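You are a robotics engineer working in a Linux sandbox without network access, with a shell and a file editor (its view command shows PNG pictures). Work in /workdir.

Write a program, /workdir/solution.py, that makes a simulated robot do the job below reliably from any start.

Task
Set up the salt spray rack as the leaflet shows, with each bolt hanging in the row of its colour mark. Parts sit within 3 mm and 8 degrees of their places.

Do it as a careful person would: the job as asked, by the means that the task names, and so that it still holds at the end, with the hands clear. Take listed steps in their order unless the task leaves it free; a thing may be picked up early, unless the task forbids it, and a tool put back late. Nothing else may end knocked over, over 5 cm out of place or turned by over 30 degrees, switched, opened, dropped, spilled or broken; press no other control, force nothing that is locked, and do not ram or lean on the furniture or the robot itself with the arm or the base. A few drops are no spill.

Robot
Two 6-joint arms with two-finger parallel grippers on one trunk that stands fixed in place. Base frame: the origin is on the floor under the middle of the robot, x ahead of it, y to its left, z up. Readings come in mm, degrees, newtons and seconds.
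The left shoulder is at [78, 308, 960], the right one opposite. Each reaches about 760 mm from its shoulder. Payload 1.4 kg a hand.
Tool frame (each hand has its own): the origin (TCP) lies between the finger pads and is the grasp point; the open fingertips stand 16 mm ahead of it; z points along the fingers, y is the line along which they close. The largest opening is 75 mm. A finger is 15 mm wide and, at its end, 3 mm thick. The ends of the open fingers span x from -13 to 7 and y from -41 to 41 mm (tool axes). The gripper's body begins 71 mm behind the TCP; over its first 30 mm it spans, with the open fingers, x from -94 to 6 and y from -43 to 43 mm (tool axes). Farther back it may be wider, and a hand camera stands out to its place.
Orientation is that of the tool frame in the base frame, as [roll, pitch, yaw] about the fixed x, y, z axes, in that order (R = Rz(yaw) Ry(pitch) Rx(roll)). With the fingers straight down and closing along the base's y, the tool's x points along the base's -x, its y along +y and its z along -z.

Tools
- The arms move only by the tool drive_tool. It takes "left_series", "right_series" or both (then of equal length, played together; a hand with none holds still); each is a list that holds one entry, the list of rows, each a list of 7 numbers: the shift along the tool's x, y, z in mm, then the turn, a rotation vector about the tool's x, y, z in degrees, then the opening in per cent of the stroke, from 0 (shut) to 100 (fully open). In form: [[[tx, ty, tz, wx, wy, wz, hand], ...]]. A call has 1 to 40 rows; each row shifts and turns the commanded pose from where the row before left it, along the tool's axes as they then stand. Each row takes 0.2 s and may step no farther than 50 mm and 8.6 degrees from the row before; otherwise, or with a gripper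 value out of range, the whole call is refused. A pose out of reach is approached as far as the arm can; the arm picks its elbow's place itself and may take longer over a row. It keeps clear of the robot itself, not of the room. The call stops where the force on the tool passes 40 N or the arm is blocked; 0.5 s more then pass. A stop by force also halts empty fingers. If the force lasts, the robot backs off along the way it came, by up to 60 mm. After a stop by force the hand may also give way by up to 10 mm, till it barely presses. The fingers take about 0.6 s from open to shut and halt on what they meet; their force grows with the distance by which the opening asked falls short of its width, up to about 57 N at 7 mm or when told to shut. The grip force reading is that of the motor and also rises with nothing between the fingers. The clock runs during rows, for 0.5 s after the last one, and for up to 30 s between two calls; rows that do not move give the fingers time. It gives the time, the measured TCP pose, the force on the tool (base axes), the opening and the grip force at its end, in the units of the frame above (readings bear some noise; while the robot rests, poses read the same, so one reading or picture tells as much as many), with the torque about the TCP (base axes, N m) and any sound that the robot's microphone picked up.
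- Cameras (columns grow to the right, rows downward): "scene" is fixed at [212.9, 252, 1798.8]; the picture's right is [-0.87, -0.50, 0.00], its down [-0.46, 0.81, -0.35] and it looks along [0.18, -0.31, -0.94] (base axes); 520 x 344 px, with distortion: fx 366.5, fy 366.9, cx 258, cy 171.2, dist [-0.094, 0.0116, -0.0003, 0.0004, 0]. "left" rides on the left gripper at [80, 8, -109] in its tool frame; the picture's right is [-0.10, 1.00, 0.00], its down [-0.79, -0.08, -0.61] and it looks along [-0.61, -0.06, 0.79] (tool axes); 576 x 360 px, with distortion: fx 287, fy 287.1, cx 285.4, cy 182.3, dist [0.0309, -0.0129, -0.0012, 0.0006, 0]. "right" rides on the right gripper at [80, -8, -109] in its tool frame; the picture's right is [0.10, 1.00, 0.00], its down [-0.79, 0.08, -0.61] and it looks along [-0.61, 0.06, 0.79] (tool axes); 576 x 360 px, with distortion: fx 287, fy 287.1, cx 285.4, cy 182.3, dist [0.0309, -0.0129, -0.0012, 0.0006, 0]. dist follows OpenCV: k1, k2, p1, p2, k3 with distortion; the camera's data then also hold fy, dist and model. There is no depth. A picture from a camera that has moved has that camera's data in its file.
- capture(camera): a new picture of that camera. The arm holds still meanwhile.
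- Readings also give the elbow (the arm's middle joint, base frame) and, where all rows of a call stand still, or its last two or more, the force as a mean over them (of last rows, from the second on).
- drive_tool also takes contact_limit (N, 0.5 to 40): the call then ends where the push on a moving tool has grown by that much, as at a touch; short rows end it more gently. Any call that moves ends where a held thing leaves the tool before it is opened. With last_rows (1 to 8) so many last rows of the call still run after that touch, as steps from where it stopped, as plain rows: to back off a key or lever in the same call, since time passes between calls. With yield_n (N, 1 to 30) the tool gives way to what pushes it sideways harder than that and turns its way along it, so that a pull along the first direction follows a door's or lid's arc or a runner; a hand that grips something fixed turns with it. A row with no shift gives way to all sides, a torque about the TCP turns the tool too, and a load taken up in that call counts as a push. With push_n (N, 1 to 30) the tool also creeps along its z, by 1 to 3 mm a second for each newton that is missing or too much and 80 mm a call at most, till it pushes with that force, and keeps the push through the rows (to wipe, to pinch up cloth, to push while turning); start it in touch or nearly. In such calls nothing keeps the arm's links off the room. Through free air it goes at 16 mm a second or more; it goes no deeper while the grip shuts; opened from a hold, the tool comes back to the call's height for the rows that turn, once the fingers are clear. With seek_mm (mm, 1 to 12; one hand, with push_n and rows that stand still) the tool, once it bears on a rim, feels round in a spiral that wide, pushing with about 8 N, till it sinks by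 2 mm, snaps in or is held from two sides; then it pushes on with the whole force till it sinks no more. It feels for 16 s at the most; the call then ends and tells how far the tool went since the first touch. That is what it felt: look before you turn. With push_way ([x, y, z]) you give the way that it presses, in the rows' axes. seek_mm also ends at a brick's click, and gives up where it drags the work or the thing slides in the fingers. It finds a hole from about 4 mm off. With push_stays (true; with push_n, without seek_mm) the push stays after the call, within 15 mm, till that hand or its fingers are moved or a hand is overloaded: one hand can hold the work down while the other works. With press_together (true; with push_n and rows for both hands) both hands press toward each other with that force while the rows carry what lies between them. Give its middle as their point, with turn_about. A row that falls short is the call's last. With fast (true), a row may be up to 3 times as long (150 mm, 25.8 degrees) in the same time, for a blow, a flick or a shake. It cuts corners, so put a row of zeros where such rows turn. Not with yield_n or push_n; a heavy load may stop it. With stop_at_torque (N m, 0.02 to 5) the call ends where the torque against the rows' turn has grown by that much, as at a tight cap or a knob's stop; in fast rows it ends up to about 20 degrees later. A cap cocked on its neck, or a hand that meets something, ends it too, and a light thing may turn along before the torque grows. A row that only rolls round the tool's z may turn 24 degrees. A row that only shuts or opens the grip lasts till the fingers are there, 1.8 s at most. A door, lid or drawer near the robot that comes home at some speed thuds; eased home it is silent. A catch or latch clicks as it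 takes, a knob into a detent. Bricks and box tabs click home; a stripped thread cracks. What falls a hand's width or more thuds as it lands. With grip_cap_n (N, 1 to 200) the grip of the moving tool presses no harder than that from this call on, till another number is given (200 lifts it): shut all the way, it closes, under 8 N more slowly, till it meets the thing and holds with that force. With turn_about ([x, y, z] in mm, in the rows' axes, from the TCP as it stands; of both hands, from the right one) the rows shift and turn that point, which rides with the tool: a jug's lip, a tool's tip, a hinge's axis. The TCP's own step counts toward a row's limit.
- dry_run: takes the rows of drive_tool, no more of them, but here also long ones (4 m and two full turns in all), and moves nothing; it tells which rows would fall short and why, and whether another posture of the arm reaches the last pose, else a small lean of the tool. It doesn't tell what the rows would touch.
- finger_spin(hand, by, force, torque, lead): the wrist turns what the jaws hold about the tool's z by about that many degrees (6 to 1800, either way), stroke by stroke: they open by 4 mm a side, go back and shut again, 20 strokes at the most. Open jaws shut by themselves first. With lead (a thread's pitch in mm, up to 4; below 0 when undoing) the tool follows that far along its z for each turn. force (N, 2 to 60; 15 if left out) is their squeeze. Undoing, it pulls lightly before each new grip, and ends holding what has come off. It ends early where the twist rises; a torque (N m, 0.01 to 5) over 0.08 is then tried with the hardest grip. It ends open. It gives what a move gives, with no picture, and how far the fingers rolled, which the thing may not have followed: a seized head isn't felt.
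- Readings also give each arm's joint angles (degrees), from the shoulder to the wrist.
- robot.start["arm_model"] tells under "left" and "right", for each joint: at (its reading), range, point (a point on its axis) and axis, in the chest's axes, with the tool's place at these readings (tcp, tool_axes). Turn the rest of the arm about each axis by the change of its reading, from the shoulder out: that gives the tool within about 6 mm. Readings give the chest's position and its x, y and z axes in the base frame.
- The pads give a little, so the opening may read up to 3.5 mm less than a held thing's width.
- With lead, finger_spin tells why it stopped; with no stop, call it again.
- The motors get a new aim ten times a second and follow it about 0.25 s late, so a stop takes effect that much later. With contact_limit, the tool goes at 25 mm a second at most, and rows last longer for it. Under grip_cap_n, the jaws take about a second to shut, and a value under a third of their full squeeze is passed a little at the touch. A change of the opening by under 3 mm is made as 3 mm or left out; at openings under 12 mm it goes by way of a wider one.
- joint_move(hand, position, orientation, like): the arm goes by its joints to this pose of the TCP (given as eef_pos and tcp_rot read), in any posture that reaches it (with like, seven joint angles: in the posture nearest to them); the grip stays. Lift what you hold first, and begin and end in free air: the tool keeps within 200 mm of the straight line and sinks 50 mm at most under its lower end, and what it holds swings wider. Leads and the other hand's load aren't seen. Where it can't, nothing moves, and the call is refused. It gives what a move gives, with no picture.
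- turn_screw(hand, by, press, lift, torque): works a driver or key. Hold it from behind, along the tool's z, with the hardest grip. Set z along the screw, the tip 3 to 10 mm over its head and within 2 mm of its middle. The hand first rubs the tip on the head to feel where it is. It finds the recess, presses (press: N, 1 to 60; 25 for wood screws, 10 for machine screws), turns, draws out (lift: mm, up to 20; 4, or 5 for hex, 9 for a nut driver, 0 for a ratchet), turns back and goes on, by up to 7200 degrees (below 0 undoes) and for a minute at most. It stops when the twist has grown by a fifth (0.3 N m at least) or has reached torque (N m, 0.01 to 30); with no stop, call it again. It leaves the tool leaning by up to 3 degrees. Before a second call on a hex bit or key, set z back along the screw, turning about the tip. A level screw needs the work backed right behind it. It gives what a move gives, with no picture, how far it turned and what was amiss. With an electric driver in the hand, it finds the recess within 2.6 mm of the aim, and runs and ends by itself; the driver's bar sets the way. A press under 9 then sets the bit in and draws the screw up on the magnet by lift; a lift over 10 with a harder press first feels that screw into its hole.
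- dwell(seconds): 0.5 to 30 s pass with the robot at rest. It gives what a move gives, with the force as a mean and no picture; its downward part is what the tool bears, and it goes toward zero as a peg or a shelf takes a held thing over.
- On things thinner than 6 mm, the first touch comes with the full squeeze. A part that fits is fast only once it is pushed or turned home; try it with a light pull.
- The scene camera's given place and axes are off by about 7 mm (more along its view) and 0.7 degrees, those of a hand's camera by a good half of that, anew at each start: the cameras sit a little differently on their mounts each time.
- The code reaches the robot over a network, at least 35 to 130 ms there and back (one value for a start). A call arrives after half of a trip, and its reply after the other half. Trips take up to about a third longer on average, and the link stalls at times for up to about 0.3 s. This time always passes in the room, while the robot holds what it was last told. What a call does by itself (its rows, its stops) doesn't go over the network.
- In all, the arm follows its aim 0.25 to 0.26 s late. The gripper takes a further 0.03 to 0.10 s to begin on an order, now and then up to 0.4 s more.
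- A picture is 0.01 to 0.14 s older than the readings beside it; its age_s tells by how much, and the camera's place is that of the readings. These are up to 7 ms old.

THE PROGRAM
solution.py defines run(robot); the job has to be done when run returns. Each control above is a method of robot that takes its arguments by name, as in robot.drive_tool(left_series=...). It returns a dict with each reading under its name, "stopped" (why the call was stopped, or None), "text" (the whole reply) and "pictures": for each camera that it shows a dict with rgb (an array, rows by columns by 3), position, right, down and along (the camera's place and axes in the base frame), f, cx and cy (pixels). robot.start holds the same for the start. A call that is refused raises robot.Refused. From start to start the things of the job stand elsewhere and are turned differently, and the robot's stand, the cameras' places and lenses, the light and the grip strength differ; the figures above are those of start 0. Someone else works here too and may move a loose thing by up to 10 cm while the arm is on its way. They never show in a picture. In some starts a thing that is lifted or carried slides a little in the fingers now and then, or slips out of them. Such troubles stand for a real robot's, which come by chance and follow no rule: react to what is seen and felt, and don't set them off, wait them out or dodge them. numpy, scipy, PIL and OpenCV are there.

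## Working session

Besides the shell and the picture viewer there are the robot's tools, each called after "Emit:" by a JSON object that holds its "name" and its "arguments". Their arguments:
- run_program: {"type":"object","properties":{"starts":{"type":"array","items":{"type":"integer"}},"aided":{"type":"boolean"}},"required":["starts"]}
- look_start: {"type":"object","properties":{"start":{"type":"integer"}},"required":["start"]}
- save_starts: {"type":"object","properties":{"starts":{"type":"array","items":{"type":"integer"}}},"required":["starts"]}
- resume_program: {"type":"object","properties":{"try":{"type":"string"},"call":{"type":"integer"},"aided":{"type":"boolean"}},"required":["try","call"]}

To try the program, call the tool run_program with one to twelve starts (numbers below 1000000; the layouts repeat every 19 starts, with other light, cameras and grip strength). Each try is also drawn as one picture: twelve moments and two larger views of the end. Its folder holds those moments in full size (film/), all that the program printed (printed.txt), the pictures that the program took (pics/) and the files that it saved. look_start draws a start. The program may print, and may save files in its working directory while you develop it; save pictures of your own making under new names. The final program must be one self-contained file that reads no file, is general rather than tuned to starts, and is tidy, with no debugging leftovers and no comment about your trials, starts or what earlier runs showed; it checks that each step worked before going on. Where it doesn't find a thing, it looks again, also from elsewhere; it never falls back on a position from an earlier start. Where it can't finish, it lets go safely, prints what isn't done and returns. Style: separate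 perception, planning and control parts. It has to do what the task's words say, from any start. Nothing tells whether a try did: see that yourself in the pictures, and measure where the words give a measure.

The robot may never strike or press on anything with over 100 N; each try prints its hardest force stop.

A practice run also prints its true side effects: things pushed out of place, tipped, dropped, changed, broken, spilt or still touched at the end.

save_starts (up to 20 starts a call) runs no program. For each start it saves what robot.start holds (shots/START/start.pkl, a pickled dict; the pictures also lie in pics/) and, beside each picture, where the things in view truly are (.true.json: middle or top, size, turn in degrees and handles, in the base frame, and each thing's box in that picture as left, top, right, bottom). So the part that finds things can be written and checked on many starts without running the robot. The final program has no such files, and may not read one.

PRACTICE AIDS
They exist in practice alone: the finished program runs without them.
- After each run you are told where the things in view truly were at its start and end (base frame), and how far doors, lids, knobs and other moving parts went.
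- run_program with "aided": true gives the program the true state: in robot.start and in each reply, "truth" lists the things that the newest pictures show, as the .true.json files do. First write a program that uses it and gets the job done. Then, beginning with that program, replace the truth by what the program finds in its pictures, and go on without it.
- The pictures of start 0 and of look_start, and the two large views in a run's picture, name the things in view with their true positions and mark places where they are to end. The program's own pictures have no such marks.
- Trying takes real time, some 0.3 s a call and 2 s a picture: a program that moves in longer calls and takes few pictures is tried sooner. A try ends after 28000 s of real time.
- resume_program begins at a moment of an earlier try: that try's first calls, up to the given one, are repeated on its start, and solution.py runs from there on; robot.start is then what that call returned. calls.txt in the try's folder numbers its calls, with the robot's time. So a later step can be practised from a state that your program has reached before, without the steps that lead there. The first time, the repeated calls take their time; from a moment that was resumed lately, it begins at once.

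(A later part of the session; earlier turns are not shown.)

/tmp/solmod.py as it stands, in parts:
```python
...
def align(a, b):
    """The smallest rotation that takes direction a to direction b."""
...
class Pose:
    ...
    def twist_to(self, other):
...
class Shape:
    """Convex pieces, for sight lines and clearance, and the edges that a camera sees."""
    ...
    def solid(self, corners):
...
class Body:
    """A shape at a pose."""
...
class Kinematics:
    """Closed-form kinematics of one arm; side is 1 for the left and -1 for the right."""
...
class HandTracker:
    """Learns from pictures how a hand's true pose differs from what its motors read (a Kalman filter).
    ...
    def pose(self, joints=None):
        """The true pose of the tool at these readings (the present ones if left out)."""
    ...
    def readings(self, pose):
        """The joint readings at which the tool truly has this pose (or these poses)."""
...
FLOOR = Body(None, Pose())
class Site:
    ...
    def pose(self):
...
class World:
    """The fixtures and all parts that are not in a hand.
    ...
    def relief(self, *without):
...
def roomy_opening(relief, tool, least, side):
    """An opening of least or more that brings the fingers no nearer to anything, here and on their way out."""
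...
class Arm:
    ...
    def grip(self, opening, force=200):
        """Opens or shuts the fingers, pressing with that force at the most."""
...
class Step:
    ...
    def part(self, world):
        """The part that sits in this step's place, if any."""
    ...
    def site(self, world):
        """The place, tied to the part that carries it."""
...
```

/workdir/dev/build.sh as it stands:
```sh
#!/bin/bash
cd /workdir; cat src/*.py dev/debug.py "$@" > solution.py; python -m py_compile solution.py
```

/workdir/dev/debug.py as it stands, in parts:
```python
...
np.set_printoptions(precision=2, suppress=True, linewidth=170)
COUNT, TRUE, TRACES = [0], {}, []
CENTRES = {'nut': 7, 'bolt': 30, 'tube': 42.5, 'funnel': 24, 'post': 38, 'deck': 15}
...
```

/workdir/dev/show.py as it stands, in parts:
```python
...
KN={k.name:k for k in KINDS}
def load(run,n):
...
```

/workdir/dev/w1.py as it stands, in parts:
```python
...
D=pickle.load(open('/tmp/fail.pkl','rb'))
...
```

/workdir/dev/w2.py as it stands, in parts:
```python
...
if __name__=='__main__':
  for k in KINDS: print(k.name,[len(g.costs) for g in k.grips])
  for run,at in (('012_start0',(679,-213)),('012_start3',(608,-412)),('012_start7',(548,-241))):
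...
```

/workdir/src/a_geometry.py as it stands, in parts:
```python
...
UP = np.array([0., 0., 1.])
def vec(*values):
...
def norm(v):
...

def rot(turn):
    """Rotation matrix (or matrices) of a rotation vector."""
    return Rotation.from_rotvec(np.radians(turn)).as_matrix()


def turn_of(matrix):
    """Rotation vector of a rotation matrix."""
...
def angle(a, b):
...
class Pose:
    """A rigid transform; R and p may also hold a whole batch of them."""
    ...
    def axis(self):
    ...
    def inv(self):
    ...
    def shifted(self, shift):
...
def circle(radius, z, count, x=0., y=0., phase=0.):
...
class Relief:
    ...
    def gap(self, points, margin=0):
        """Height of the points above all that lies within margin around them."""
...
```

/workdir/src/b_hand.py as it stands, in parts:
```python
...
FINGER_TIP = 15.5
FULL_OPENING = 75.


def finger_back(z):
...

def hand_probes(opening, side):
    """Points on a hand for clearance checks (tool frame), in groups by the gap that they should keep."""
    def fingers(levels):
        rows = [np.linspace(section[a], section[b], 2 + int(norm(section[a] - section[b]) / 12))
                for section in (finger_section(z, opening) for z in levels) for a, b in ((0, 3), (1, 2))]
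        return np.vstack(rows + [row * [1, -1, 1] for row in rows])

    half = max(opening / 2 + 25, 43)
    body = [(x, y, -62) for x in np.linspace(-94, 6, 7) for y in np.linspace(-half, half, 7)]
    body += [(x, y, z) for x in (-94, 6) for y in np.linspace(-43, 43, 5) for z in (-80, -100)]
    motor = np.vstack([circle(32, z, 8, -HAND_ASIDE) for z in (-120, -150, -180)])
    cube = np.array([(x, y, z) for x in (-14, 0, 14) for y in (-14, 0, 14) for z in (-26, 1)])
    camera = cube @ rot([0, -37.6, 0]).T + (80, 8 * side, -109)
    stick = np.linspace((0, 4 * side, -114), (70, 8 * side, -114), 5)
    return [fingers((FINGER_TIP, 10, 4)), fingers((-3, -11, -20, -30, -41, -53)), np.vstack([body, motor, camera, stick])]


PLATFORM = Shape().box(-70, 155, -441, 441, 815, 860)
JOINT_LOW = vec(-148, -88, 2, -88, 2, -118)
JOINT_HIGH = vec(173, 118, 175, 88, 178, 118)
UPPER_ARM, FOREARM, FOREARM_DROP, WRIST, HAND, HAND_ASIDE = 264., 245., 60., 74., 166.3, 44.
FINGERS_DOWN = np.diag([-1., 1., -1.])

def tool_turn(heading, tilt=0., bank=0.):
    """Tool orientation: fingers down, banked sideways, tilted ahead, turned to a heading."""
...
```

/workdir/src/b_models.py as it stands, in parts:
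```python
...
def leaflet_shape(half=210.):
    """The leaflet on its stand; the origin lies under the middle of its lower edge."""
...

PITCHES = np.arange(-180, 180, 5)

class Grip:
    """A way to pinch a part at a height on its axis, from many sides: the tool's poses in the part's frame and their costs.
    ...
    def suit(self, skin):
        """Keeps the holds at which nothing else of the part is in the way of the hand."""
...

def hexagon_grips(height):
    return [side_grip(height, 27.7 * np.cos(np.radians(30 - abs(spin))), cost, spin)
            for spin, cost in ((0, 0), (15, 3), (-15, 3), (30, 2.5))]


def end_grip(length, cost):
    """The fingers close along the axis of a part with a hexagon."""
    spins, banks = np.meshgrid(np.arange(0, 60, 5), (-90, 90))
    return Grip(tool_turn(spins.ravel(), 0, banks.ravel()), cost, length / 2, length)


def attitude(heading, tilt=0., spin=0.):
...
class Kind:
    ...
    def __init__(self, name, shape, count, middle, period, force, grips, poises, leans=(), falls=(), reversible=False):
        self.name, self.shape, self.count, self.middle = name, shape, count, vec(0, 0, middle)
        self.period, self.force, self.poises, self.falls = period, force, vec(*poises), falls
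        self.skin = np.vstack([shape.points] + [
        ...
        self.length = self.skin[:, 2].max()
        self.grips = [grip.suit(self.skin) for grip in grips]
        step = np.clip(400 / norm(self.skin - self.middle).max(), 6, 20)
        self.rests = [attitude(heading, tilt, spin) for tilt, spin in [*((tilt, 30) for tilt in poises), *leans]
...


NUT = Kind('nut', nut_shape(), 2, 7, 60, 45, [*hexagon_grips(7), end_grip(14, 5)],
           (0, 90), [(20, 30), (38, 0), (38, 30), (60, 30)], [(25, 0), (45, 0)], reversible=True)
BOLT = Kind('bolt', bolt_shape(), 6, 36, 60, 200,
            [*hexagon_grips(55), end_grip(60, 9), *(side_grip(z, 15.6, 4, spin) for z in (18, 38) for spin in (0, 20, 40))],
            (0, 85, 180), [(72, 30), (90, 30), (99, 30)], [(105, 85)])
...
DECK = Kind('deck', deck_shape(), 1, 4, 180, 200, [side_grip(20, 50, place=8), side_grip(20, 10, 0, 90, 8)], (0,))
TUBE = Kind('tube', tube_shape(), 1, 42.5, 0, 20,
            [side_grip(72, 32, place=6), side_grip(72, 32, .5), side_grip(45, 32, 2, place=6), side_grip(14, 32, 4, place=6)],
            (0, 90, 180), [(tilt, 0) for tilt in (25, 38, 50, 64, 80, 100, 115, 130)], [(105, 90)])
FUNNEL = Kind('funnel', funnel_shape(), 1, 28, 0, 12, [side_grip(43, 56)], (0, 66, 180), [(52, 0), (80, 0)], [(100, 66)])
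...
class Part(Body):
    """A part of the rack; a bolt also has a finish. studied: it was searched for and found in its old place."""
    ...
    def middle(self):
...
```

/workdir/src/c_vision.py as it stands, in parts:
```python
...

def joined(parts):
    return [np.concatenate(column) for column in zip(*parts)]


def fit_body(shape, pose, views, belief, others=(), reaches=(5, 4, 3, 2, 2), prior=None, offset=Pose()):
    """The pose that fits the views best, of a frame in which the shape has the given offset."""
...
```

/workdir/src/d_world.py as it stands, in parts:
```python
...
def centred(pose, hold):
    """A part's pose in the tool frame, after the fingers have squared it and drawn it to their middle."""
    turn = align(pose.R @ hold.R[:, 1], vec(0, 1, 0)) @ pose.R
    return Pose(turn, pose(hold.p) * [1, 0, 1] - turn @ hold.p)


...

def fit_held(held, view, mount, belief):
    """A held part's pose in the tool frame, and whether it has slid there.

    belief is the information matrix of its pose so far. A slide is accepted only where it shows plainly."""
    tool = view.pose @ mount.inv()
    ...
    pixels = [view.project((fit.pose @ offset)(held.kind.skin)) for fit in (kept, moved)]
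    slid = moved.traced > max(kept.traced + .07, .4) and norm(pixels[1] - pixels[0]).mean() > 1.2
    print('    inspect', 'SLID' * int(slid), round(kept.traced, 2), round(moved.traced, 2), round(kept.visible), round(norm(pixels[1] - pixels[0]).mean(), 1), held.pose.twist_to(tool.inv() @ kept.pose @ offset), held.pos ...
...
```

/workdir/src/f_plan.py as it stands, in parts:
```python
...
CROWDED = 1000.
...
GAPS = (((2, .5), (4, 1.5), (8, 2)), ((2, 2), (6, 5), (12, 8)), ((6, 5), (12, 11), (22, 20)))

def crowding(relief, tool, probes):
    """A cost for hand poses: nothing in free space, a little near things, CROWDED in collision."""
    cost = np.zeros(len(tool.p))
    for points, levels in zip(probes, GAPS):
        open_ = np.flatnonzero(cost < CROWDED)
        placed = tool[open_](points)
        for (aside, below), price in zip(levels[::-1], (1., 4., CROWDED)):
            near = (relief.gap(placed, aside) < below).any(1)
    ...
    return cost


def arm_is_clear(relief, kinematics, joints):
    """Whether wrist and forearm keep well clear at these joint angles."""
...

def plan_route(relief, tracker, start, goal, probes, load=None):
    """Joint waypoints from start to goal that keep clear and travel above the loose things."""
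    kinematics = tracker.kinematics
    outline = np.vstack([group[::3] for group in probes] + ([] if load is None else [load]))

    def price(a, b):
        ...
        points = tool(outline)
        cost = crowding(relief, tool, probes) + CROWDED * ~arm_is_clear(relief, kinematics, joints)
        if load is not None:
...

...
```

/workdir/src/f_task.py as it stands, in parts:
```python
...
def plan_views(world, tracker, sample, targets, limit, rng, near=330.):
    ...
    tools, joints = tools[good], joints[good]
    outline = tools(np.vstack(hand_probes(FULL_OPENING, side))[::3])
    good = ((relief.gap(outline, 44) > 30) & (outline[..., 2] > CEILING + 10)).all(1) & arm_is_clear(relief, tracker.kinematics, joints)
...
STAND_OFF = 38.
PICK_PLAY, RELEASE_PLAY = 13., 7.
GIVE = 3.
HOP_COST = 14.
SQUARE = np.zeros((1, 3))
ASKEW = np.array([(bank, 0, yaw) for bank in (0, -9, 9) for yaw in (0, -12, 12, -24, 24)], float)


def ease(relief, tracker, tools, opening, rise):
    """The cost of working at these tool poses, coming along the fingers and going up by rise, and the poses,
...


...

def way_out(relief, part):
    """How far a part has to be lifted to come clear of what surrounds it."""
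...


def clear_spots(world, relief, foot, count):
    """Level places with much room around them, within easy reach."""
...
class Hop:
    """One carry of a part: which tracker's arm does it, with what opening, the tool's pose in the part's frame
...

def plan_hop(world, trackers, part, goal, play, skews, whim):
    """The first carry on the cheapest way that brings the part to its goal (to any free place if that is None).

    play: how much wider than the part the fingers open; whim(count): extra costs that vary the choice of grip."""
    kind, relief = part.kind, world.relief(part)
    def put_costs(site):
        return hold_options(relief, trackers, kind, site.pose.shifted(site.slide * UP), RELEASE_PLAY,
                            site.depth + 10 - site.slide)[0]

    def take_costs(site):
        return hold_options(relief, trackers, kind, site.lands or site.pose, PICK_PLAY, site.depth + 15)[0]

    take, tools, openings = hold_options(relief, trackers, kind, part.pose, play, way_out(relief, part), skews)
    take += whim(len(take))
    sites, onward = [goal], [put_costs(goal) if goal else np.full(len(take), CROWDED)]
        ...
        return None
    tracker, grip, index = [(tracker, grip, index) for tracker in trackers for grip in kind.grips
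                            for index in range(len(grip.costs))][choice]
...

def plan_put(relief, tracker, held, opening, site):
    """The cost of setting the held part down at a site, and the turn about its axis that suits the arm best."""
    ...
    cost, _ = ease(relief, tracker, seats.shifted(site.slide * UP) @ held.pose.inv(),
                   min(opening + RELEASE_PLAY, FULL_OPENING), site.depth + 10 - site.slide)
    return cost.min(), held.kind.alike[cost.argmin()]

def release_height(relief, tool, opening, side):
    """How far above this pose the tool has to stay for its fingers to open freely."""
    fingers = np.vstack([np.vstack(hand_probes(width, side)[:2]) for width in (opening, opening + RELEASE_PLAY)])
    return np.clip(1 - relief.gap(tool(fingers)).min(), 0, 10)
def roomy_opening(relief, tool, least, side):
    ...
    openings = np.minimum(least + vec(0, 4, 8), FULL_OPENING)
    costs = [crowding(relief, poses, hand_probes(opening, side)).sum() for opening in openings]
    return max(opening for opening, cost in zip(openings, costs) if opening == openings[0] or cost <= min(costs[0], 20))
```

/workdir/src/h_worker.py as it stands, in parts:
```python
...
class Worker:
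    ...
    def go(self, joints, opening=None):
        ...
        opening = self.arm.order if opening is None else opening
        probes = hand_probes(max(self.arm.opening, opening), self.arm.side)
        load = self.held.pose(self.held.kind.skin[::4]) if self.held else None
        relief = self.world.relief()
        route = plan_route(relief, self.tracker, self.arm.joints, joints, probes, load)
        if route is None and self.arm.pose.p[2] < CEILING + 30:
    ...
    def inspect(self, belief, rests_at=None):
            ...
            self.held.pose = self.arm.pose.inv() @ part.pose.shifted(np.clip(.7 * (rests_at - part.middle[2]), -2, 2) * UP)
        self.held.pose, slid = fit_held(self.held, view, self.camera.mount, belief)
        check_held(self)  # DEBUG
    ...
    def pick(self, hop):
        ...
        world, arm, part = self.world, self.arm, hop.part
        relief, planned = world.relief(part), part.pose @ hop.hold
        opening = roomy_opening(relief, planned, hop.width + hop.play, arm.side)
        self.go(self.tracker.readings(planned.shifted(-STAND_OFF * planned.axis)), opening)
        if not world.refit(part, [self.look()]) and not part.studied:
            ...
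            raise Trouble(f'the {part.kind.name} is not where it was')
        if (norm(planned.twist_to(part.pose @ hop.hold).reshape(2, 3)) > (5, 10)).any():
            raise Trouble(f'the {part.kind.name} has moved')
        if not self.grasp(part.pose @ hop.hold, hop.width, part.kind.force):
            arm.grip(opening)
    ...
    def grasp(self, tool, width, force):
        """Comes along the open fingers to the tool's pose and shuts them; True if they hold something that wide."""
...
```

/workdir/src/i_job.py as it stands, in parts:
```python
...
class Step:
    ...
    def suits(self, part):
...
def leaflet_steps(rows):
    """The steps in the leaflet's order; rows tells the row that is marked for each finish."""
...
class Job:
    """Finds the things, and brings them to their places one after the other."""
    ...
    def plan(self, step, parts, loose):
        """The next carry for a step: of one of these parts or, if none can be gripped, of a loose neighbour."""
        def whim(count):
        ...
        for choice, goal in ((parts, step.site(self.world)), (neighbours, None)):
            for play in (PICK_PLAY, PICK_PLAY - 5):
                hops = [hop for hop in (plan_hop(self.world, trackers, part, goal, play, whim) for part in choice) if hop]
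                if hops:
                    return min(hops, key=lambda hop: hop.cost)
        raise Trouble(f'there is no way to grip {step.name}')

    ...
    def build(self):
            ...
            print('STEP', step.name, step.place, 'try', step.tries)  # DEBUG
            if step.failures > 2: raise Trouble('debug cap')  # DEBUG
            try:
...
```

```bash
cd /workdir; python - <<'E'
s=open('src/b_hand.py').read()
a=s.index('def hand_probes('); b=s.index('PLATFORM = ')
s=s[:a]+'''def probe_groups():
    """Points on the shut left hand, in groups by the gap that they should keep, and how they move as it opens."""
    def finger(levels):
        return np.vstack([np.linspace(section[a], section[b], 2 + int(norm(section[a] - section[b]) / 12))
                          for section in (finger_section(z, 0) for z in levels) for a, b in ((0, 3), (1, 2))])

    def group(jaw, fixed=np.zeros((0, 3))):
        shifts = np.repeat([(0, .5, 0), (0, -.5, 0), (0, 0, 0)], [len(jaw), len(jaw), len(fixed)], axis=0)
        return np.vstack([jaw, jaw * [1, -1, 1], fixed]), shifts

    rails = np.linspace((-94, 25, -62), (6, 25, -62), 7)
    body = [(x, y, -62) for x in np.linspace(-94, 6, 7) for y in np.linspace(-43, 43, 5)]
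    body += [(x, y, z) for x in (-94, 6) for y in np.linspace(-43, 43, 5) for z in (-80, -100)]
    motor = np.vstack([circle(32, z, 8, -HAND_ASIDE) for z in (-120, -150, -180)])
    cube = np.array([(x, y, z) for x in (-14, 0, 14) for y in (-14, 0, 14) for z in (-26, 1)])
    camera = cube @ rot([0, -37.6, 0]).T + (80, 8, -109)
    stick = np.linspace((0, 4, -114), (70, 8, -114), 5)
    return [group(finger((FINGER_TIP, 10, 4))), group(finger((-3, -11, -20, -30, -41, -53))),
            group(rails, np.vstack([body, motor, camera, stick]))]


def hand_probes(opening, side, groups=(0, 1, 2)):
    """Points for clearance checks (tool frame) at an opening or at each of many: fingertips, fingers, the rest."""
    points, shifts = (np.vstack([PROBES[group][k] for group in groups]) * [1, side, 1] for k in range(2))
    return points + np.multiply.outer(opening, shifts)


PROBES = probe_groups()
'''+s[b:]
s=s.replace("UPPER_ARM, FOREARM, FOREARM_DROP, WRIST, HAND, HAND_ASIDE = 264., 245., 60., 74., 166.3, 44.\n","")
s=s.replace("FULL_OPENING = 75.\n","FULL_OPENING = 75.\nUPPER_ARM, FOREARM, FOREARM_DROP, WRIST, HAND, HAND_ASIDE = 264., 245., 60., 74., 166.3, 44.\n")
open('src/b_hand.py','w').write(s)

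s=open('src/b_models.py').read()
a=s.index('PITCHES = '); b=s.index('def hexagon_grips(')
s=s[:a]+'''def pinches(turns, costs, height, width, place=11.):
    """Ways to pinch a part at a height on its axis, with that point so far ahead of the TCP (place):
    the tool's turns and positions in the part's frame, the widths held and the costs."""
    return turns, height * UP - turns @ vec(-1.5, 0, place), np.full(len(turns), width), costs + np.zeros(len(turns))


def side_grip(height, width, cost=0., spin=0., place=11.):
    """The fingers close across the part's axis."""
    pitches = np.arange(-180, 180, 5)
    return pinches(tool_turn(spin, pitches), cost + np.minimum(abs(pitches) / 40, 2) ** 2, height, width, place)


'''+s[b:]
s=s.replace("return Grip(tool_turn(spins.ravel()","return pinches(tool_turn(spins.ravel()")
s=s.replace('''        self.grips = [grip.suit(self.skin) for grip in grips]
''','''        turns, places, widths, costs = joined(grips)
        x, y, z = np.moveaxis(Pose(turns, places).inv()(self.skin), -1, 0)
        swept = (z < FINGER_TIP + 1) & (x < 7) & (x > finger_back(z) - 1)
        free = ~(swept & ((abs(y) > widths[:, None] / 2 + 1.5) | (z < -55))).any(1)
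        self.holds, self.widths, self.costs = Pose(turns, places)[free], widths[free], costs[free]
''')
open('src/b_models.py','w').write(s)
s=open('src/c_vision.py').read()
j='''def joined(parts):
    return [np.concatenate(column) for column in zip(*parts)]


'''
open('src/c_vision.py','w').write(s.replace(j,''))
s=open('src/a_geometry.py').read()
s=s.replace("def rot(turn):",j+"def rot(turn):")
open('src/a_geometry.py','w').write(s)

s=open('src/f_plan.py').read()
s=s.replace('''def crowding(relief, tool, probes):''','''def crowding(relief, tool, opening, side):''').replace('''    cost = np.zeros(len(tool.p))
    for points, levels in zip(probes, GAPS):
        open_ = np.flatnonzero(cost < CROWDED)
        placed = tool[open_](points)
''','''    cost = np.zeros(len(tool.p))
    for group, levels in enumerate(GAPS):
        open_ = np.flatnonzero(cost < CROWDED)
        placed = tool[open_](hand_probes(opening[open_] if np.ndim(opening) else opening, side, [group]))
''').replace("def plan_route(relief, tracker, start, goal, probes, load=None):","def plan_route(relief, tracker, start, goal, opening, load=None):").replace(
"outline = np.vstack([group[::3] for group in probes] + ([] if load is None else [load]))","outline = np.vstack([hand_probes(opening, kinematics.side)[::3]] + ([] if load is None else [load]))").replace(
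"crowding(relief, tool, probes) +","crowding(relief, tool, opening, kinematics.side) +")
open('src/f_plan.py','w').write(s)

s=open('src/f_task.py').read()
s=s.replace("tools(np.vstack(hand_probes(FULL_OPENING, side))[::3])","tools(hand_probes(FULL_OPENING, side)[::3])")
a=s.index('def ease('); b=s.index('def way_out(')
s=s[:a]+'''def ease(relief, tracker, tools, openings, rise):
    """The cost of working at these tool poses, coming along the fingers and going up by rise, and the poses,
    each lifted by up to GIVE where that takes the fingertips off the ground."""
    kinematics, side = tracker.kinematics, tracker.kinematics.side
    near = (tools.axis[:, 2] < -.2) & (norm(tools.p - kinematics.foot) < 760)
    lift, openings = np.zeros(len(near)), np.minimum(openings + np.zeros(len(near)), FULL_OPENING)
    lift[near] = np.maximum(1 - relief.gap(tools[near](hand_probes(openings[near], side, [0])), 2).min(1), 0)
    cost = np.where(near & (lift < GIVE), lift, CROWDED)
    tools = tools.shifted(lift[:, None] * UP)
    for back, up, share in ((0, 0, 1), (0, rise, .3), (STAND_OFF, 0, .3), (14, 0, .3), (0, rise / 2, .3)):
        index = np.flatnonzero(cost < CROWDED)
        if len(index):
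            poses = tools[index].shifted(up * UP - back * tools.axis[index])
            joints = tracker.readings(poses)
            slack = kinematics.slack(joints)
            cost[index[slack < 2]] = CROWDED
            index, poses, joints, slack = (values[slack >= 2] for values in (index, poses, joints, slack))
            tight = crowding(relief, poses, openings[index], side) + CROWDED * ~arm_is_clear(relief, kinematics, joints)
            awkward = (np.maximum(14 - slack, 0) / 6 + np.maximum(72 - joints[:, 2], 0) / 9
                       + abs(joints[:, 4] - 90) / 60 + abs(joints[:, 5]) / 150)
            cost[index] += np.where(tight >= CROWDED, CROWDED, share * (tight + awkward))
    return cost, tools


def hold_options(relief, trackers, kind, pose, play, rise, skews=SQUARE):
    """For each arm and each hold of a part at this pose: the least cost, the tool's pose that has it and the opening.

    skews: turns (about the tool's x and the vertical) by which the fingers may come at the part before they square it."""
    square, point, count = pose @ kind.alike[:, None] @ kind.holds, vec(0, 0, 11), len(kind.costs)
    turns = rot(skews * UP)[:, None, None] @ square.R @ rot(skews * vec(1, 0, 0))[:, None, None]
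    tools = Pose(turns.reshape(-1, 3, 3), (square(point) - turns @ point).reshape(-1, 3))
    skew, widths = (values.ravel() for values in np.broadcast_arrays(
        norm(skews)[:, None, None], np.tile(kind.widths, (len(square.p), 1))))
    openings, found = widths + play + .4 * skew, []
    for tracker in trackers:
        cost, lifted = ease(relief, tracker, tools, openings, rise)
        cost += skew * np.where((skew <= 12) | (widths < 40), .25, CROWDED)
        least = cost.reshape(-1, count).argmin(0) * count + np.arange(count)
        found.append((cost[least] + kind.costs, lifted.R[least], lifted.p[least], openings[least]))
    costs, turns, places, openings = joined(found)
    return costs, Pose(turns, places), openings


'''+s[b:]
a=s.index('    tracker, grip, index = ['); b=s.index('def plan_put(')
s=s[:a]+'''    arm, index = divmod(choice, len(kind.costs))
    chosen, holds = part.pose.inv() @ tools[choice], kind.alike @ kind.holds[index]
    print('  hop', round(total.min(), 1), 'take', round(take[choice], 1), 'direct', round(total[0].min(), 1), 'arm', trackers[arm].kinematics.side, 'width', round(kind.widths[index], 1), 'at', kind.holds[index](vec(-1.5, 0, 11))[2].round(), 'tilt', round(angle(tools[choice].axis, -UP)), 'skew', round(norm(turn_of(holds.R @ chosen.R.T)).min()), 'goal' if site == 0 else (sites[site].pose.p.round(), sites[site].pose.axis))  # DEBUG
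    return Hop(total.min(), part, trackers[arm], openings[choice], chosen,
               holds[norm(turn_of(holds.R @ chosen.R.T)).argmin()], kind.widths[index], sites[site])


'''+s[b:]
s=s.replace('''                   min(opening + RELEASE_PLAY, FULL_OPENING), site.depth + 10 - site.slide)
    return cost.min()''','''                   opening + RELEASE_PLAY, site.depth + 10 - site.slide)
    return cost.min()''')
s=s.replace("np.vstack([np.vstack(hand_probes(width, side)[:2]) for width in (opening, opening + RELEASE_PLAY)])","np.vstack(hand_probes(vec(opening, opening + RELEASE_PLAY), side, (0, 1)))")
s=s.replace("crowding(relief, poses, hand_probes(opening, side))","crowding(relief, poses, opening, side)")
open('src/f_task.py','w').write(s)
s=open('src/h_worker.py').read()
s=s.replace("        probes = hand_probes(max(self.arm.opening, opening), self.arm.side)\n","        widest = max(self.arm.opening, opening)\n").replace("joints, probes, load)","joints, widest, load)")
open('src/h_worker.py','w').write(s)
E
cd dev; sed -i 's/\[len(g.costs) for g in k.grips\]/len(k.costs)/' w2.py; python -m cProfile -s tottime w2.py | head -36
```

```text
nut 312
bolt 581
post 216
deck 57
tube 249
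funnel 72
nut [ 674.4  -218.16  747.  ] [ 0. -0.  1.]
  hop 23.9 take 16.9 direct 23.9 arm -1 width 26.8 at 7.0 tilt 35 skew 0 goal
23.91433718996786 0.28614068031311035
  hop 21.2 take 16.7 direct 21.2 arm -1 width 24.0 at 7.0 tilt 35 skew 12 goal
21.15665813669495 0.3558633327484131
nut [ 599.86 -404.99  751.78] [0.99 0.12 0.  ]
  hop 46.5 take 12.4 direct 1002.3 arm -1 width 27.7 at 7.0 tilt 20 skew 0 (array([ 280., -610.,  745.]), array([0.3 , 0.3 , 0.91]))
46.54067195998727 6.198288440704346
  hop 43.3 take 11.5 direct 1002.3 arm -1 width 27.7 at 7.0 tilt 25 skew 12 (array([ 280., -610.,  745.]), array([0.3 , 0.3 , 0.91]))
43.30724686196102 5.04040789604187
bolt [ 541.91 -236.59  750.89] [ 0.7  -0.71  0.09]
  hop 69.3 take 19.9 direct 1005.4 arm -1 width 15.6 at 38.0 tilt 27 skew 0 (array([ 290., -490.,  748.]), array([-0.  , -1.  ,  0.09]))
69.25766824156409 3.112016439437866
  hop 62.0 take 14.7 direct 1005.4 arm -1 width 15.6 at 18.0 tilt 1 skew 15 (array([ 315., -501.,  748.]), array([-0.7 , -0.7 ,  0.09]))
61.96594997395575 3.8393309116363525
         4179701 function calls (4163399 primitive calls) in 19.919 seconds

   Ordered by: internal time

   ncalls  tottime  percall  cumtime  percall filename:lineno(function)
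    13575    3.270    0.000    3.313    0.000 solmod.py:67(__call__)
       61    3.184    0.052    3.184    0.052 {dilate}
     6036    1.240    0.000    2.703    0.000 solmod.py:328(links)
    62736    0.947    0.000    0.947    0.000 solmod.py:244(<genexpr>)
    62736    0.768    0.000    0.949    0.000 solmod.py:208(<genexpr>)
     6732    0.678    0.000    0.678    0.000 {method 'outer' of 'numpy.ufunc' objects}
     6732    0.609    0.000    1.503    0.000 solmod.py:301(hand_probes)
    53556    0.581    0.000    0.581    0.000 {method 'reduce' of 'numpy.ufunc' objects}
    20912    0.482    0.000    6.241    0.000 solmod.py:239(gap)
    22135    0.481    0.000    1.489    0.000 numeric.py:1556(cross)
```

```bash
cd /workdir; python - <<'E'
s=open('src/f_task.py').read()
s=s.replace('''SQUARE = np.zeros((1, 3))
ASKEW = np.array([(bank, 0, yaw) for bank in (0, -9, 9) for yaw in (0, -12, 12, -24, 24)], float)
''','''BANKS, YAWS = (0, -9, 9), (0, -12, 12, -24, 24)
''')
a=s.index('def hold_options('); b=s.index('def way_out(')
s=s[:a]+'''def hold_options(relief, trackers, kind, pose, rise, plays, banks=(0,), yaws=(0,)):
    """For each arm and each hold of a part at this pose: the least cost, the tool's pose that has it and the opening.

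    plays: how much wider than the part the fingers may open; banks, yaws: by how much they may be turned (about
    the tool's x and the vertical) as they come, to square the part as they shut."""
    square, point, count = pose @ kind.alike[:, None] @ kind.holds, vec(0, 0, 11), len(kind.costs)
    play, bank, yaw = (values.reshape(-1, 1, 1) for values in np.meshgrid(plays, banks, yaws))
    turns = rot(yaw[:, 0] * UP)[:, None, None] @ square.R @ rot(bank[:, 0] * vec(1, 0, 0))[:, None, None]
    tools = Pose(turns.reshape(-1, 3, 3), (square(point) - turns @ point).reshape(-1, 3))
    skew, widths = np.hypot(bank, yaw), np.tile(kind.widths, (len(square.p), 1))
    openings = (widths + play + .4 * skew).ravel()
    extra = (2.5 * (plays[0] - play) + 4 * (skew > 0) + skew * np.where((skew <= 12) | (widths < 40), .25, CROWDED)).ravel()
    found = []
    for tracker in trackers:
        cost, lifted = ease(relief, tracker, tools, openings, rise)
        least = (cost + extra).reshape(-1, count).argmin(0) * count + np.arange(count)
        found.append(((cost + extra)[least] + kind.costs, lifted.R[least], lifted.p[least], openings[least]))
    costs, turns, places, openings = joined(found)
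    return costs, Pose(turns, places), openings


'''+s[b:]
s=s.replace("def plan_hop(world, trackers, part, goal, play, skews, whim):","def plan_hop(world, trackers, part, goal, whim):").replace(
"    play: how much wider than the part the fingers open; whim(count): extra costs","    whim(count) gives extra costs")
s=s.replace('''site.pose.shifted(site.slide * UP), RELEASE_PLAY,
                            site.depth + 10 - site.slide)[0]''','''site.pose.shifted(site.slide * UP),
                            site.depth + 10 - site.slide, [RELEASE_PLAY])[0]''')
s=s.replace("site.lands or site.pose, PICK_PLAY, site.depth + 15)[0]","site.lands or site.pose, site.depth + 15, [PICK_PLAY])[0]")
s=s.replace('''    take, tools, openings = hold_options(relief, trackers, kind, part.pose, play, way_out(relief, part), skews)
''','''    skews = () if is_berthed(relief, part) else (BANKS, YAWS)
    take, tools, openings = hold_options(relief, trackers, kind, part.pose, way_out(relief, part),
                                         [PICK_PLAY, PICK_PLAY - 5], *skews)
''')
s=s.replace('''def clear_spots(''','''def is_berthed(relief, part):
    """Whether a part sits in a hole, on a pin or on pegs, where it can't turn."""
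    return part.kind is DECK or relief.gap(part.pose(part.kind.skin)).min() < -5


def clear_spots(''')
open('src/f_task.py','w').write(s)
s=open('src/i_job.py').read()
s=s.replace('''            for play in (PICK_PLAY, PICK_PLAY - 5):
                hops = [hop for hop in (plan_hop(self.world, trackers, part, goal, play, whim) for part in choice) if hop]
                if hops:
                    return min(hops, key=lambda hop: hop.cost)
''','''            hops = [hop for hop in (plan_hop(self.world, trackers, part, goal, whim) for part in choice) if hop]
            if hops:
                return min(hops, key=lambda hop: hop.cost)
''')
open('src/i_job.py','w').write(s)
E
cat > dev/w3.py <<'E'
from w1 import *
import json,time,io,contextlib
trs=[HandTracker(Kinematics(s)) for s in (1,-1)]
d0=D['012_start0']; CL=Pose(*d0['board']).inv()(d0['cloth'])
def layout(s,flip=1):
    T={}
    for c in ('scene','right','left'):
        for t in json.load(open(f'/workdir/shots/{s}/pics/000_{c}.true.json'))['things']: T[(t['name'],tuple(t['centre']))]=t
    b=[t['centre'] for t in T.values() if t['name'].endswith('base')] or [[t['centre'][0]-50,t['centre'][1]-275] for t in T.values() if t['name'].endswith('deck')]
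    w=World(Pose(None,(*b[0][:2],0))); w.leaflet=Body(leaflet_shape(),Pose(None,(b[0][0]+203,-60 if s==16 else -80,0))); w.cloth=Body(Shape().solid(w.board(CL)),Pose())
    for t in T.values():
        k=KN.get(t['name'].split()[-1])
        if k in (NUT,BOLT,TUBE,FUNNEL):
            R=attitude(t['yaw']+90*flip,t['tilt'],30) if t['tilt'] else attitude(t['yaw']+30)
            if t['tilt'] and k is TUBE and s==14: R=attitude(-10,t['tilt'])
            if 0<t['tilt']<60 and k is NUT: R=attitude(180 if t['centre'][0]<b[0][0] else 0,t['tilt'],30)
            w.parts.append(Part(k,Pose(R,vec(*t['centre'])-R@vec(0,0,k.length/2)),t['name'].split()[0] if k is BOLT else None))
    return w
class FakeWorker:
    def __init__(s,t): s.tracker=t
def job_of(w):
    j=Job.__new__(Job); j.world=w; j.workers=[FakeWorker(t) for t in trs]; j.steps=leaflet_steps(dict(zinc=45,yellow=0,black=-45)); j.rng=np.random.default_rng(0); return j
def advance(j,step,limit=6):
    w=j.world; log=[]
    while step.part(w) is None and len(log)<limit:
        placed=[o.part(w) for o in j.steps]; loose=[p for p in w.parts if p not in placed]
        buf=io.StringIO()
        try:
            with contextlib.redirect_stdout(buf): hop=j.plan(step,[p for p in loose if step.suits(p)],loose)
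        except Trouble: log.append('FAIL '+str([(p.middle.round(),p.pose.axis) for p in loose if step.suits(p)])); break
        if not hasattr(hop,'take'): log.append('NUDGE'); hop.part.pose=hop.part.pose.shifted(hop.shift); continue
        tool=hop.part.pose@hop.take
        log.append(f"{'' if step.suits(hop.part) else 'N:'}{hop.cost:.0f}{'L' if hop.tracker is trs[0] else ''}/w{hop.width:.0f}/t{angle(tool.axis,-UP):.0f}"+(f"/s{norm(turn_of(hop.hold.R@hop.take.R.T)):.0f}" if norm(turn_of(hop.hold.R@hop.take.R.T))>1 else '')+('' if hop.opening>hop.width+12.9 else '/narrow')+('' if hop.site.carrier is not FLOOR else f'>fl{angle(hop.site.pose.axis,UP):.0f}')+('>hole' if hop.site.carrier is w.block else ''))
        hop.part.pose=hop.site.lands or hop.site.pose
    return log
if __name__=='__main__':
  for s in map(int,sys.argv[1:]):
    for flip in (1,-1):
        w=layout(s,flip)
        if flip<0 and all(angle(p.pose.axis,UP)<60 for p in w.parts): continue
        j=job_of(w); out=[]; t=time.time()
        for step in j.steps:
            log=advance(j,step)
            if log and (len(log)>1 or log[0][0] in 'FN' or float(log[0].split('/')[0].rstrip('L'))>20): out.append(step.kind.name+':'+' '.join(log))
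            if log and log[-1].startswith('FAIL'): break
        print('L',s,flip,f'{time.time()-t:.0f}s',' | '.join(out),flush=True)
E
cd dev; (OMP_NUM_THREADS=1 python w3.py 0 1 2 3 4 5 6 7 8 9 > /tmp/a.txt 2>&1 &) ; OMP_NUM_THREADS=1 python w3.py 10 11 12 13 14 15 16 17 18 > /tmp/b.txt 2>&1; sleep 20; cat /tmp/a.txt /tmp/b.txt
```

```text
L 0 1 20s nut:23/w24/t35
L 0 -1 26s nut:23/w24/t35 | tube:35/w32/t0>fl90 5/w32/t40
L 1 1 23s 
L 2 1 27s 
L 3 1 43s nut:33/w27/t54/s32 | nut:47/w28/t20>fl25 1/w24/t0 | bolt:22/w28/t41/s19 | bolt:23/w27/t33
L 3 -1 41s nut:45/w27/t49/s31 | nut:47/w28/t20>fl25 1/w24/t0 | bolt:21/w27/t25
L 4 1 35s bolt:37/w28/t35
L 4 -1 27s 
L 5 1 28s 
L 6 1 17s 
L 6 -1 24s tube:35/w32/t15>fl90 6/w32/t45
L 7 1 27s bolt:24/w27/t29
L 7 -1 37s bolt:64/w16/t22>fl85 11/w28/t45
L 8 1 30s nut:28/w24/t10/narrow
L 9 1 19s tube:23/w32/t41/s31
L 9 -1 15s 
L 10 1 41s nut:38/w28/t55/s24
L 10 -1 40s nut:38/w28/t55/s24
L 11 1 38s bolt:32/w28/t30/s24 | bolt:54/w28/t30>fl85 10/w28/t35
L 11 -1 31s bolt:59/w16/t27>fl85 10/w28/t35 | bolt:23/w28/t30
L 12 1 27s 
L 12 -1 35s bolt:59/w28/t45>fl85 14/w28/t10
L 13 1 25s 
L 14 1 17s tube:39/w32/t50/s18
L 14 -1 23s nut:29/w24/t15/narrow | bolt:26/w28/t17/s28 | tube:39/w32/t50/s18
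L 15 1 32s bolt:23/w27/t42 | bolt:36/w28/t30/s24
L 15 -1 35s bolt:29/w28/t26/s29 | bolt:51/w16/t14>fl85 11/w28/t45
L 16 1 25s tube:55/w32/t30>fl90 9/w32/t25
L 16 -1 22s 
L 17 1 30s nut:46/w28/t29>fl25 2/w24/t0
L 18 1 21s nut:23/w24/t10/s16
L 18 -1 23s nut:23/w24/t10/s16 | bolt:54/w28/t35>fl85 12/w28/t35
```

```bash
cd /workdir; grep -h -B3 -A3 SLID runs/012_start*/printed.txt runs/011_start1/printed.txt | grep -E "SLID|held err|gripped" | cut -c1-210 | head -40; echo; grep -h "inspect" runs/012_start*/printed.txt runs/011_start1/printed.txt | awk '{print $2,$3}' | grep -v SLID | sort -n | awk '{a[NR]=$0} END{for(i=1;i<=NR;i+=int(NR/12))print a[i]}' | tr '\n' ';'; grep -h gripped runs/012_start*/printed.txt runs/011_start1/printed.txt | awk '{printf "%s ",$2}'
```

```text
    gripped 23.2 58.5
    inspect SLID 0.47 0.57 65 5.7 [ 0.3  -0.27 -0.26  0.18  0.06 -0.18] [-7.57 -0.56  6.53  0.24 -6.78 -0.96]
      held err [ 3.36 -4.83  0.9 ] tilt 6.3 1
      held err [-0.85 -0.12 -0.3 ] tilt 83.4 85
    inspect SLID 0.53 0.66 65 2.6 [-0.01  0.14 -0.03  0.05  0.03  0.09] [-1.78 -0.06 -2.29 -0.1   3.25 -0.  ]
      held err [0.6  0.52 0.43] tilt 89.0 88
      held err [ 1.03  1.37 -0.18] tilt 83.6 85
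    inspect SLID 0.59 0.74 76 1.5 [-0.   -0.05 -0.03  0.01  0.03 -0.02] [ 2.47 -0.39 -3.05 -0.    3.74 -0.48]
      held err [-0.77 -1.46  1.29] tilt 4.3 2
      held err [-0.84  0.67 -0.02] tilt 4.2 1
    inspect SLID 0.37 0.65 58 5.9 [ 0.   -0.07  0.    0.05 -0.01 -0.  ] [ 6.4  -0.27 -0.42  0.02  4.59  0.52]
      held err [-5.04 -1.16  1.66] tilt 5.6 3
    inspect SLID 0.55 0.64 62 1.7 [-0.05  0.02 -0.01 -0.   -0.03  0.01] [-2.9   0.04  1.19  0.15 -2.3   0.56]
      held err [-3.34 -0.57  0.3 ] tilt 1.8 8
    gripped 23.3 50.3
    inspect SLID 0.5 0.63 63 5.7 [-0.41  1.21  0.22 -0.94 -0.16  0.46] [-7.55  1.59  2.17 -0.85 -8.    1.7 ]
      held err [ 2.6  -1.01  2.42] tilt 6.1 1
    inspect SLID 0.6 0.75 60 5.5 [ 0.27 -0.02 -0.08 -0.03  0.19  0.01] [ 7.51 -0.17 -2.5  -0.02  7.92 -0.21]
      held err [-0.43  0.33  0.12] tilt 2.9 1
      held err [-0.24 -0.08 -0.44] tilt 0.2 1
    inspect SLID 0.23 0.64 47 5.3 [-0.05 -0.   -0.03  0.    0.02  0.  ] [-0.25  0.05  4.95  0.04 -0.56 -0.38]
      held err [-0.49 -0.15  0.15] tilt 0.6 2
    gripped 49.7 56.8
    inspect SLID 0.51 0.59 290 2.1 [-0.1  -0.6  -0.32  0.19 -0.14  0.32] [ 0.58 -0.05 -0.98  0.16 -0.18 -0.07]
      held err [-0.37  1.39  0.02] tilt 0.1 0
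    gripped 23.2 56.8
    inspect SLID 0.52 0.68 68 2.1 [-0.83  1.53  0.55 -1.7  -0.23  0.4 ] [-2.1   1.47  1.57 -0.81  1.99  1.47]
      held err [0.16 2.74 0.14] tilt 2.5 2

0.39 0.39;0.5 0.53;0.55 0.59;0.57 0.59;0.59 0.61;0.6 0.63;0.61 0.66;0.62 0.66;0.64 0.63;0.65 0.65;0.66 0.67;0.69 0.69;0.76 0.76;23.4 26.8 23.2 23.2 23.1 23.1 15.0 15.0 15.0 15.0 49.7 23.3 23.3 26.6 26.6 23.3 23.3 23.3 23.3 23.2 23.4 14.9 14.8 14.8 14.8 49.7 23.6 23.2 23.2 14.9 14.8 14.9 14.8 49.7 23.2 23.4 23.4 23.4 23.2 23.4 31.0 55.1 54.9 55.1 54.7 55.1 54.9 54.5 55.1 54.7 54.7 54.7 54.7 54.7 54.7 
```

```bash
cd /workdir; python - <<'E'
s=open('src/h_worker.py').read()
s=s.replace('''        relief, planned = world.relief(part), part.pose @ hop.hold
        opening = roomy_opening(relief, planned, hop.width + hop.play, arm.side)
''','''        relief, planned = world.relief(part), part.pose @ hop.take
        opening = roomy_opening(relief, planned, hop.opening, arm.side)
''').replace("planned.twist_to(part.pose @ hop.hold)","planned.twist_to(part.pose @ hop.take)").replace("self.grasp(part.pose @ hop.hold,","self.grasp(part.pose @ hop.take,")
s=s.replace("fit_held(self.held, view, self.camera.mount, belief)","fit_held(self.held, view, self.camera.mount, belief, .07 if rests_at is None else .15)")
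open('src/h_worker.py','w').write(s)
s=open('src/d_world.py').read()
s=s.replace("def fit_held(held, view, mount, belief):","def fit_held(held, view, mount, belief, plainly):").replace("A slide is accepted only where it shows plainly.","A slide is accepted only where it adds so much (plainly)\n    to the share of the edges that are traced.").replace("kept.traced + .07","kept.traced + plainly")
s=s.replace('''    turn = align(pose.R @ hold.R[:, 1], vec(0, 1, 0)) @ pose.R
    return Pose(turn, pose(hold.p) * [1, 0, 1] - turn @ hold.p)''','''    turn, point = align(pose.R @ hold.R[:, 1], vec(0, 1, 0)) @ pose.R, hold(vec(0, 0, 9))
    return Pose(turn, pose(point) * [1, 0, 1] - turn @ point)''')
open('src/d_world.py','w').write(s)
s=open('dev/debug.py').read()
s=s.replace("COUNT, TRUE, TRACES","""import builtins
def print(*values):
    text = ' '.join(str(v) for v in values)
    with open('log.txt', 'a') as f: f.write(text + '\\n')
    if not text.startswith((' ', 'STEP')): builtins.print(text)
COUNT, TRUE, TRACES""",1)
open('dev/debug.py','w').write(s)
s=open('src/i_job.py').read()
s=s.replace("step.failures > 2: raise","step.failures > 3: raise")
open('src/i_job.py','w').write(s)
E
bash dev/build.sh
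```

```text
(no output)
```

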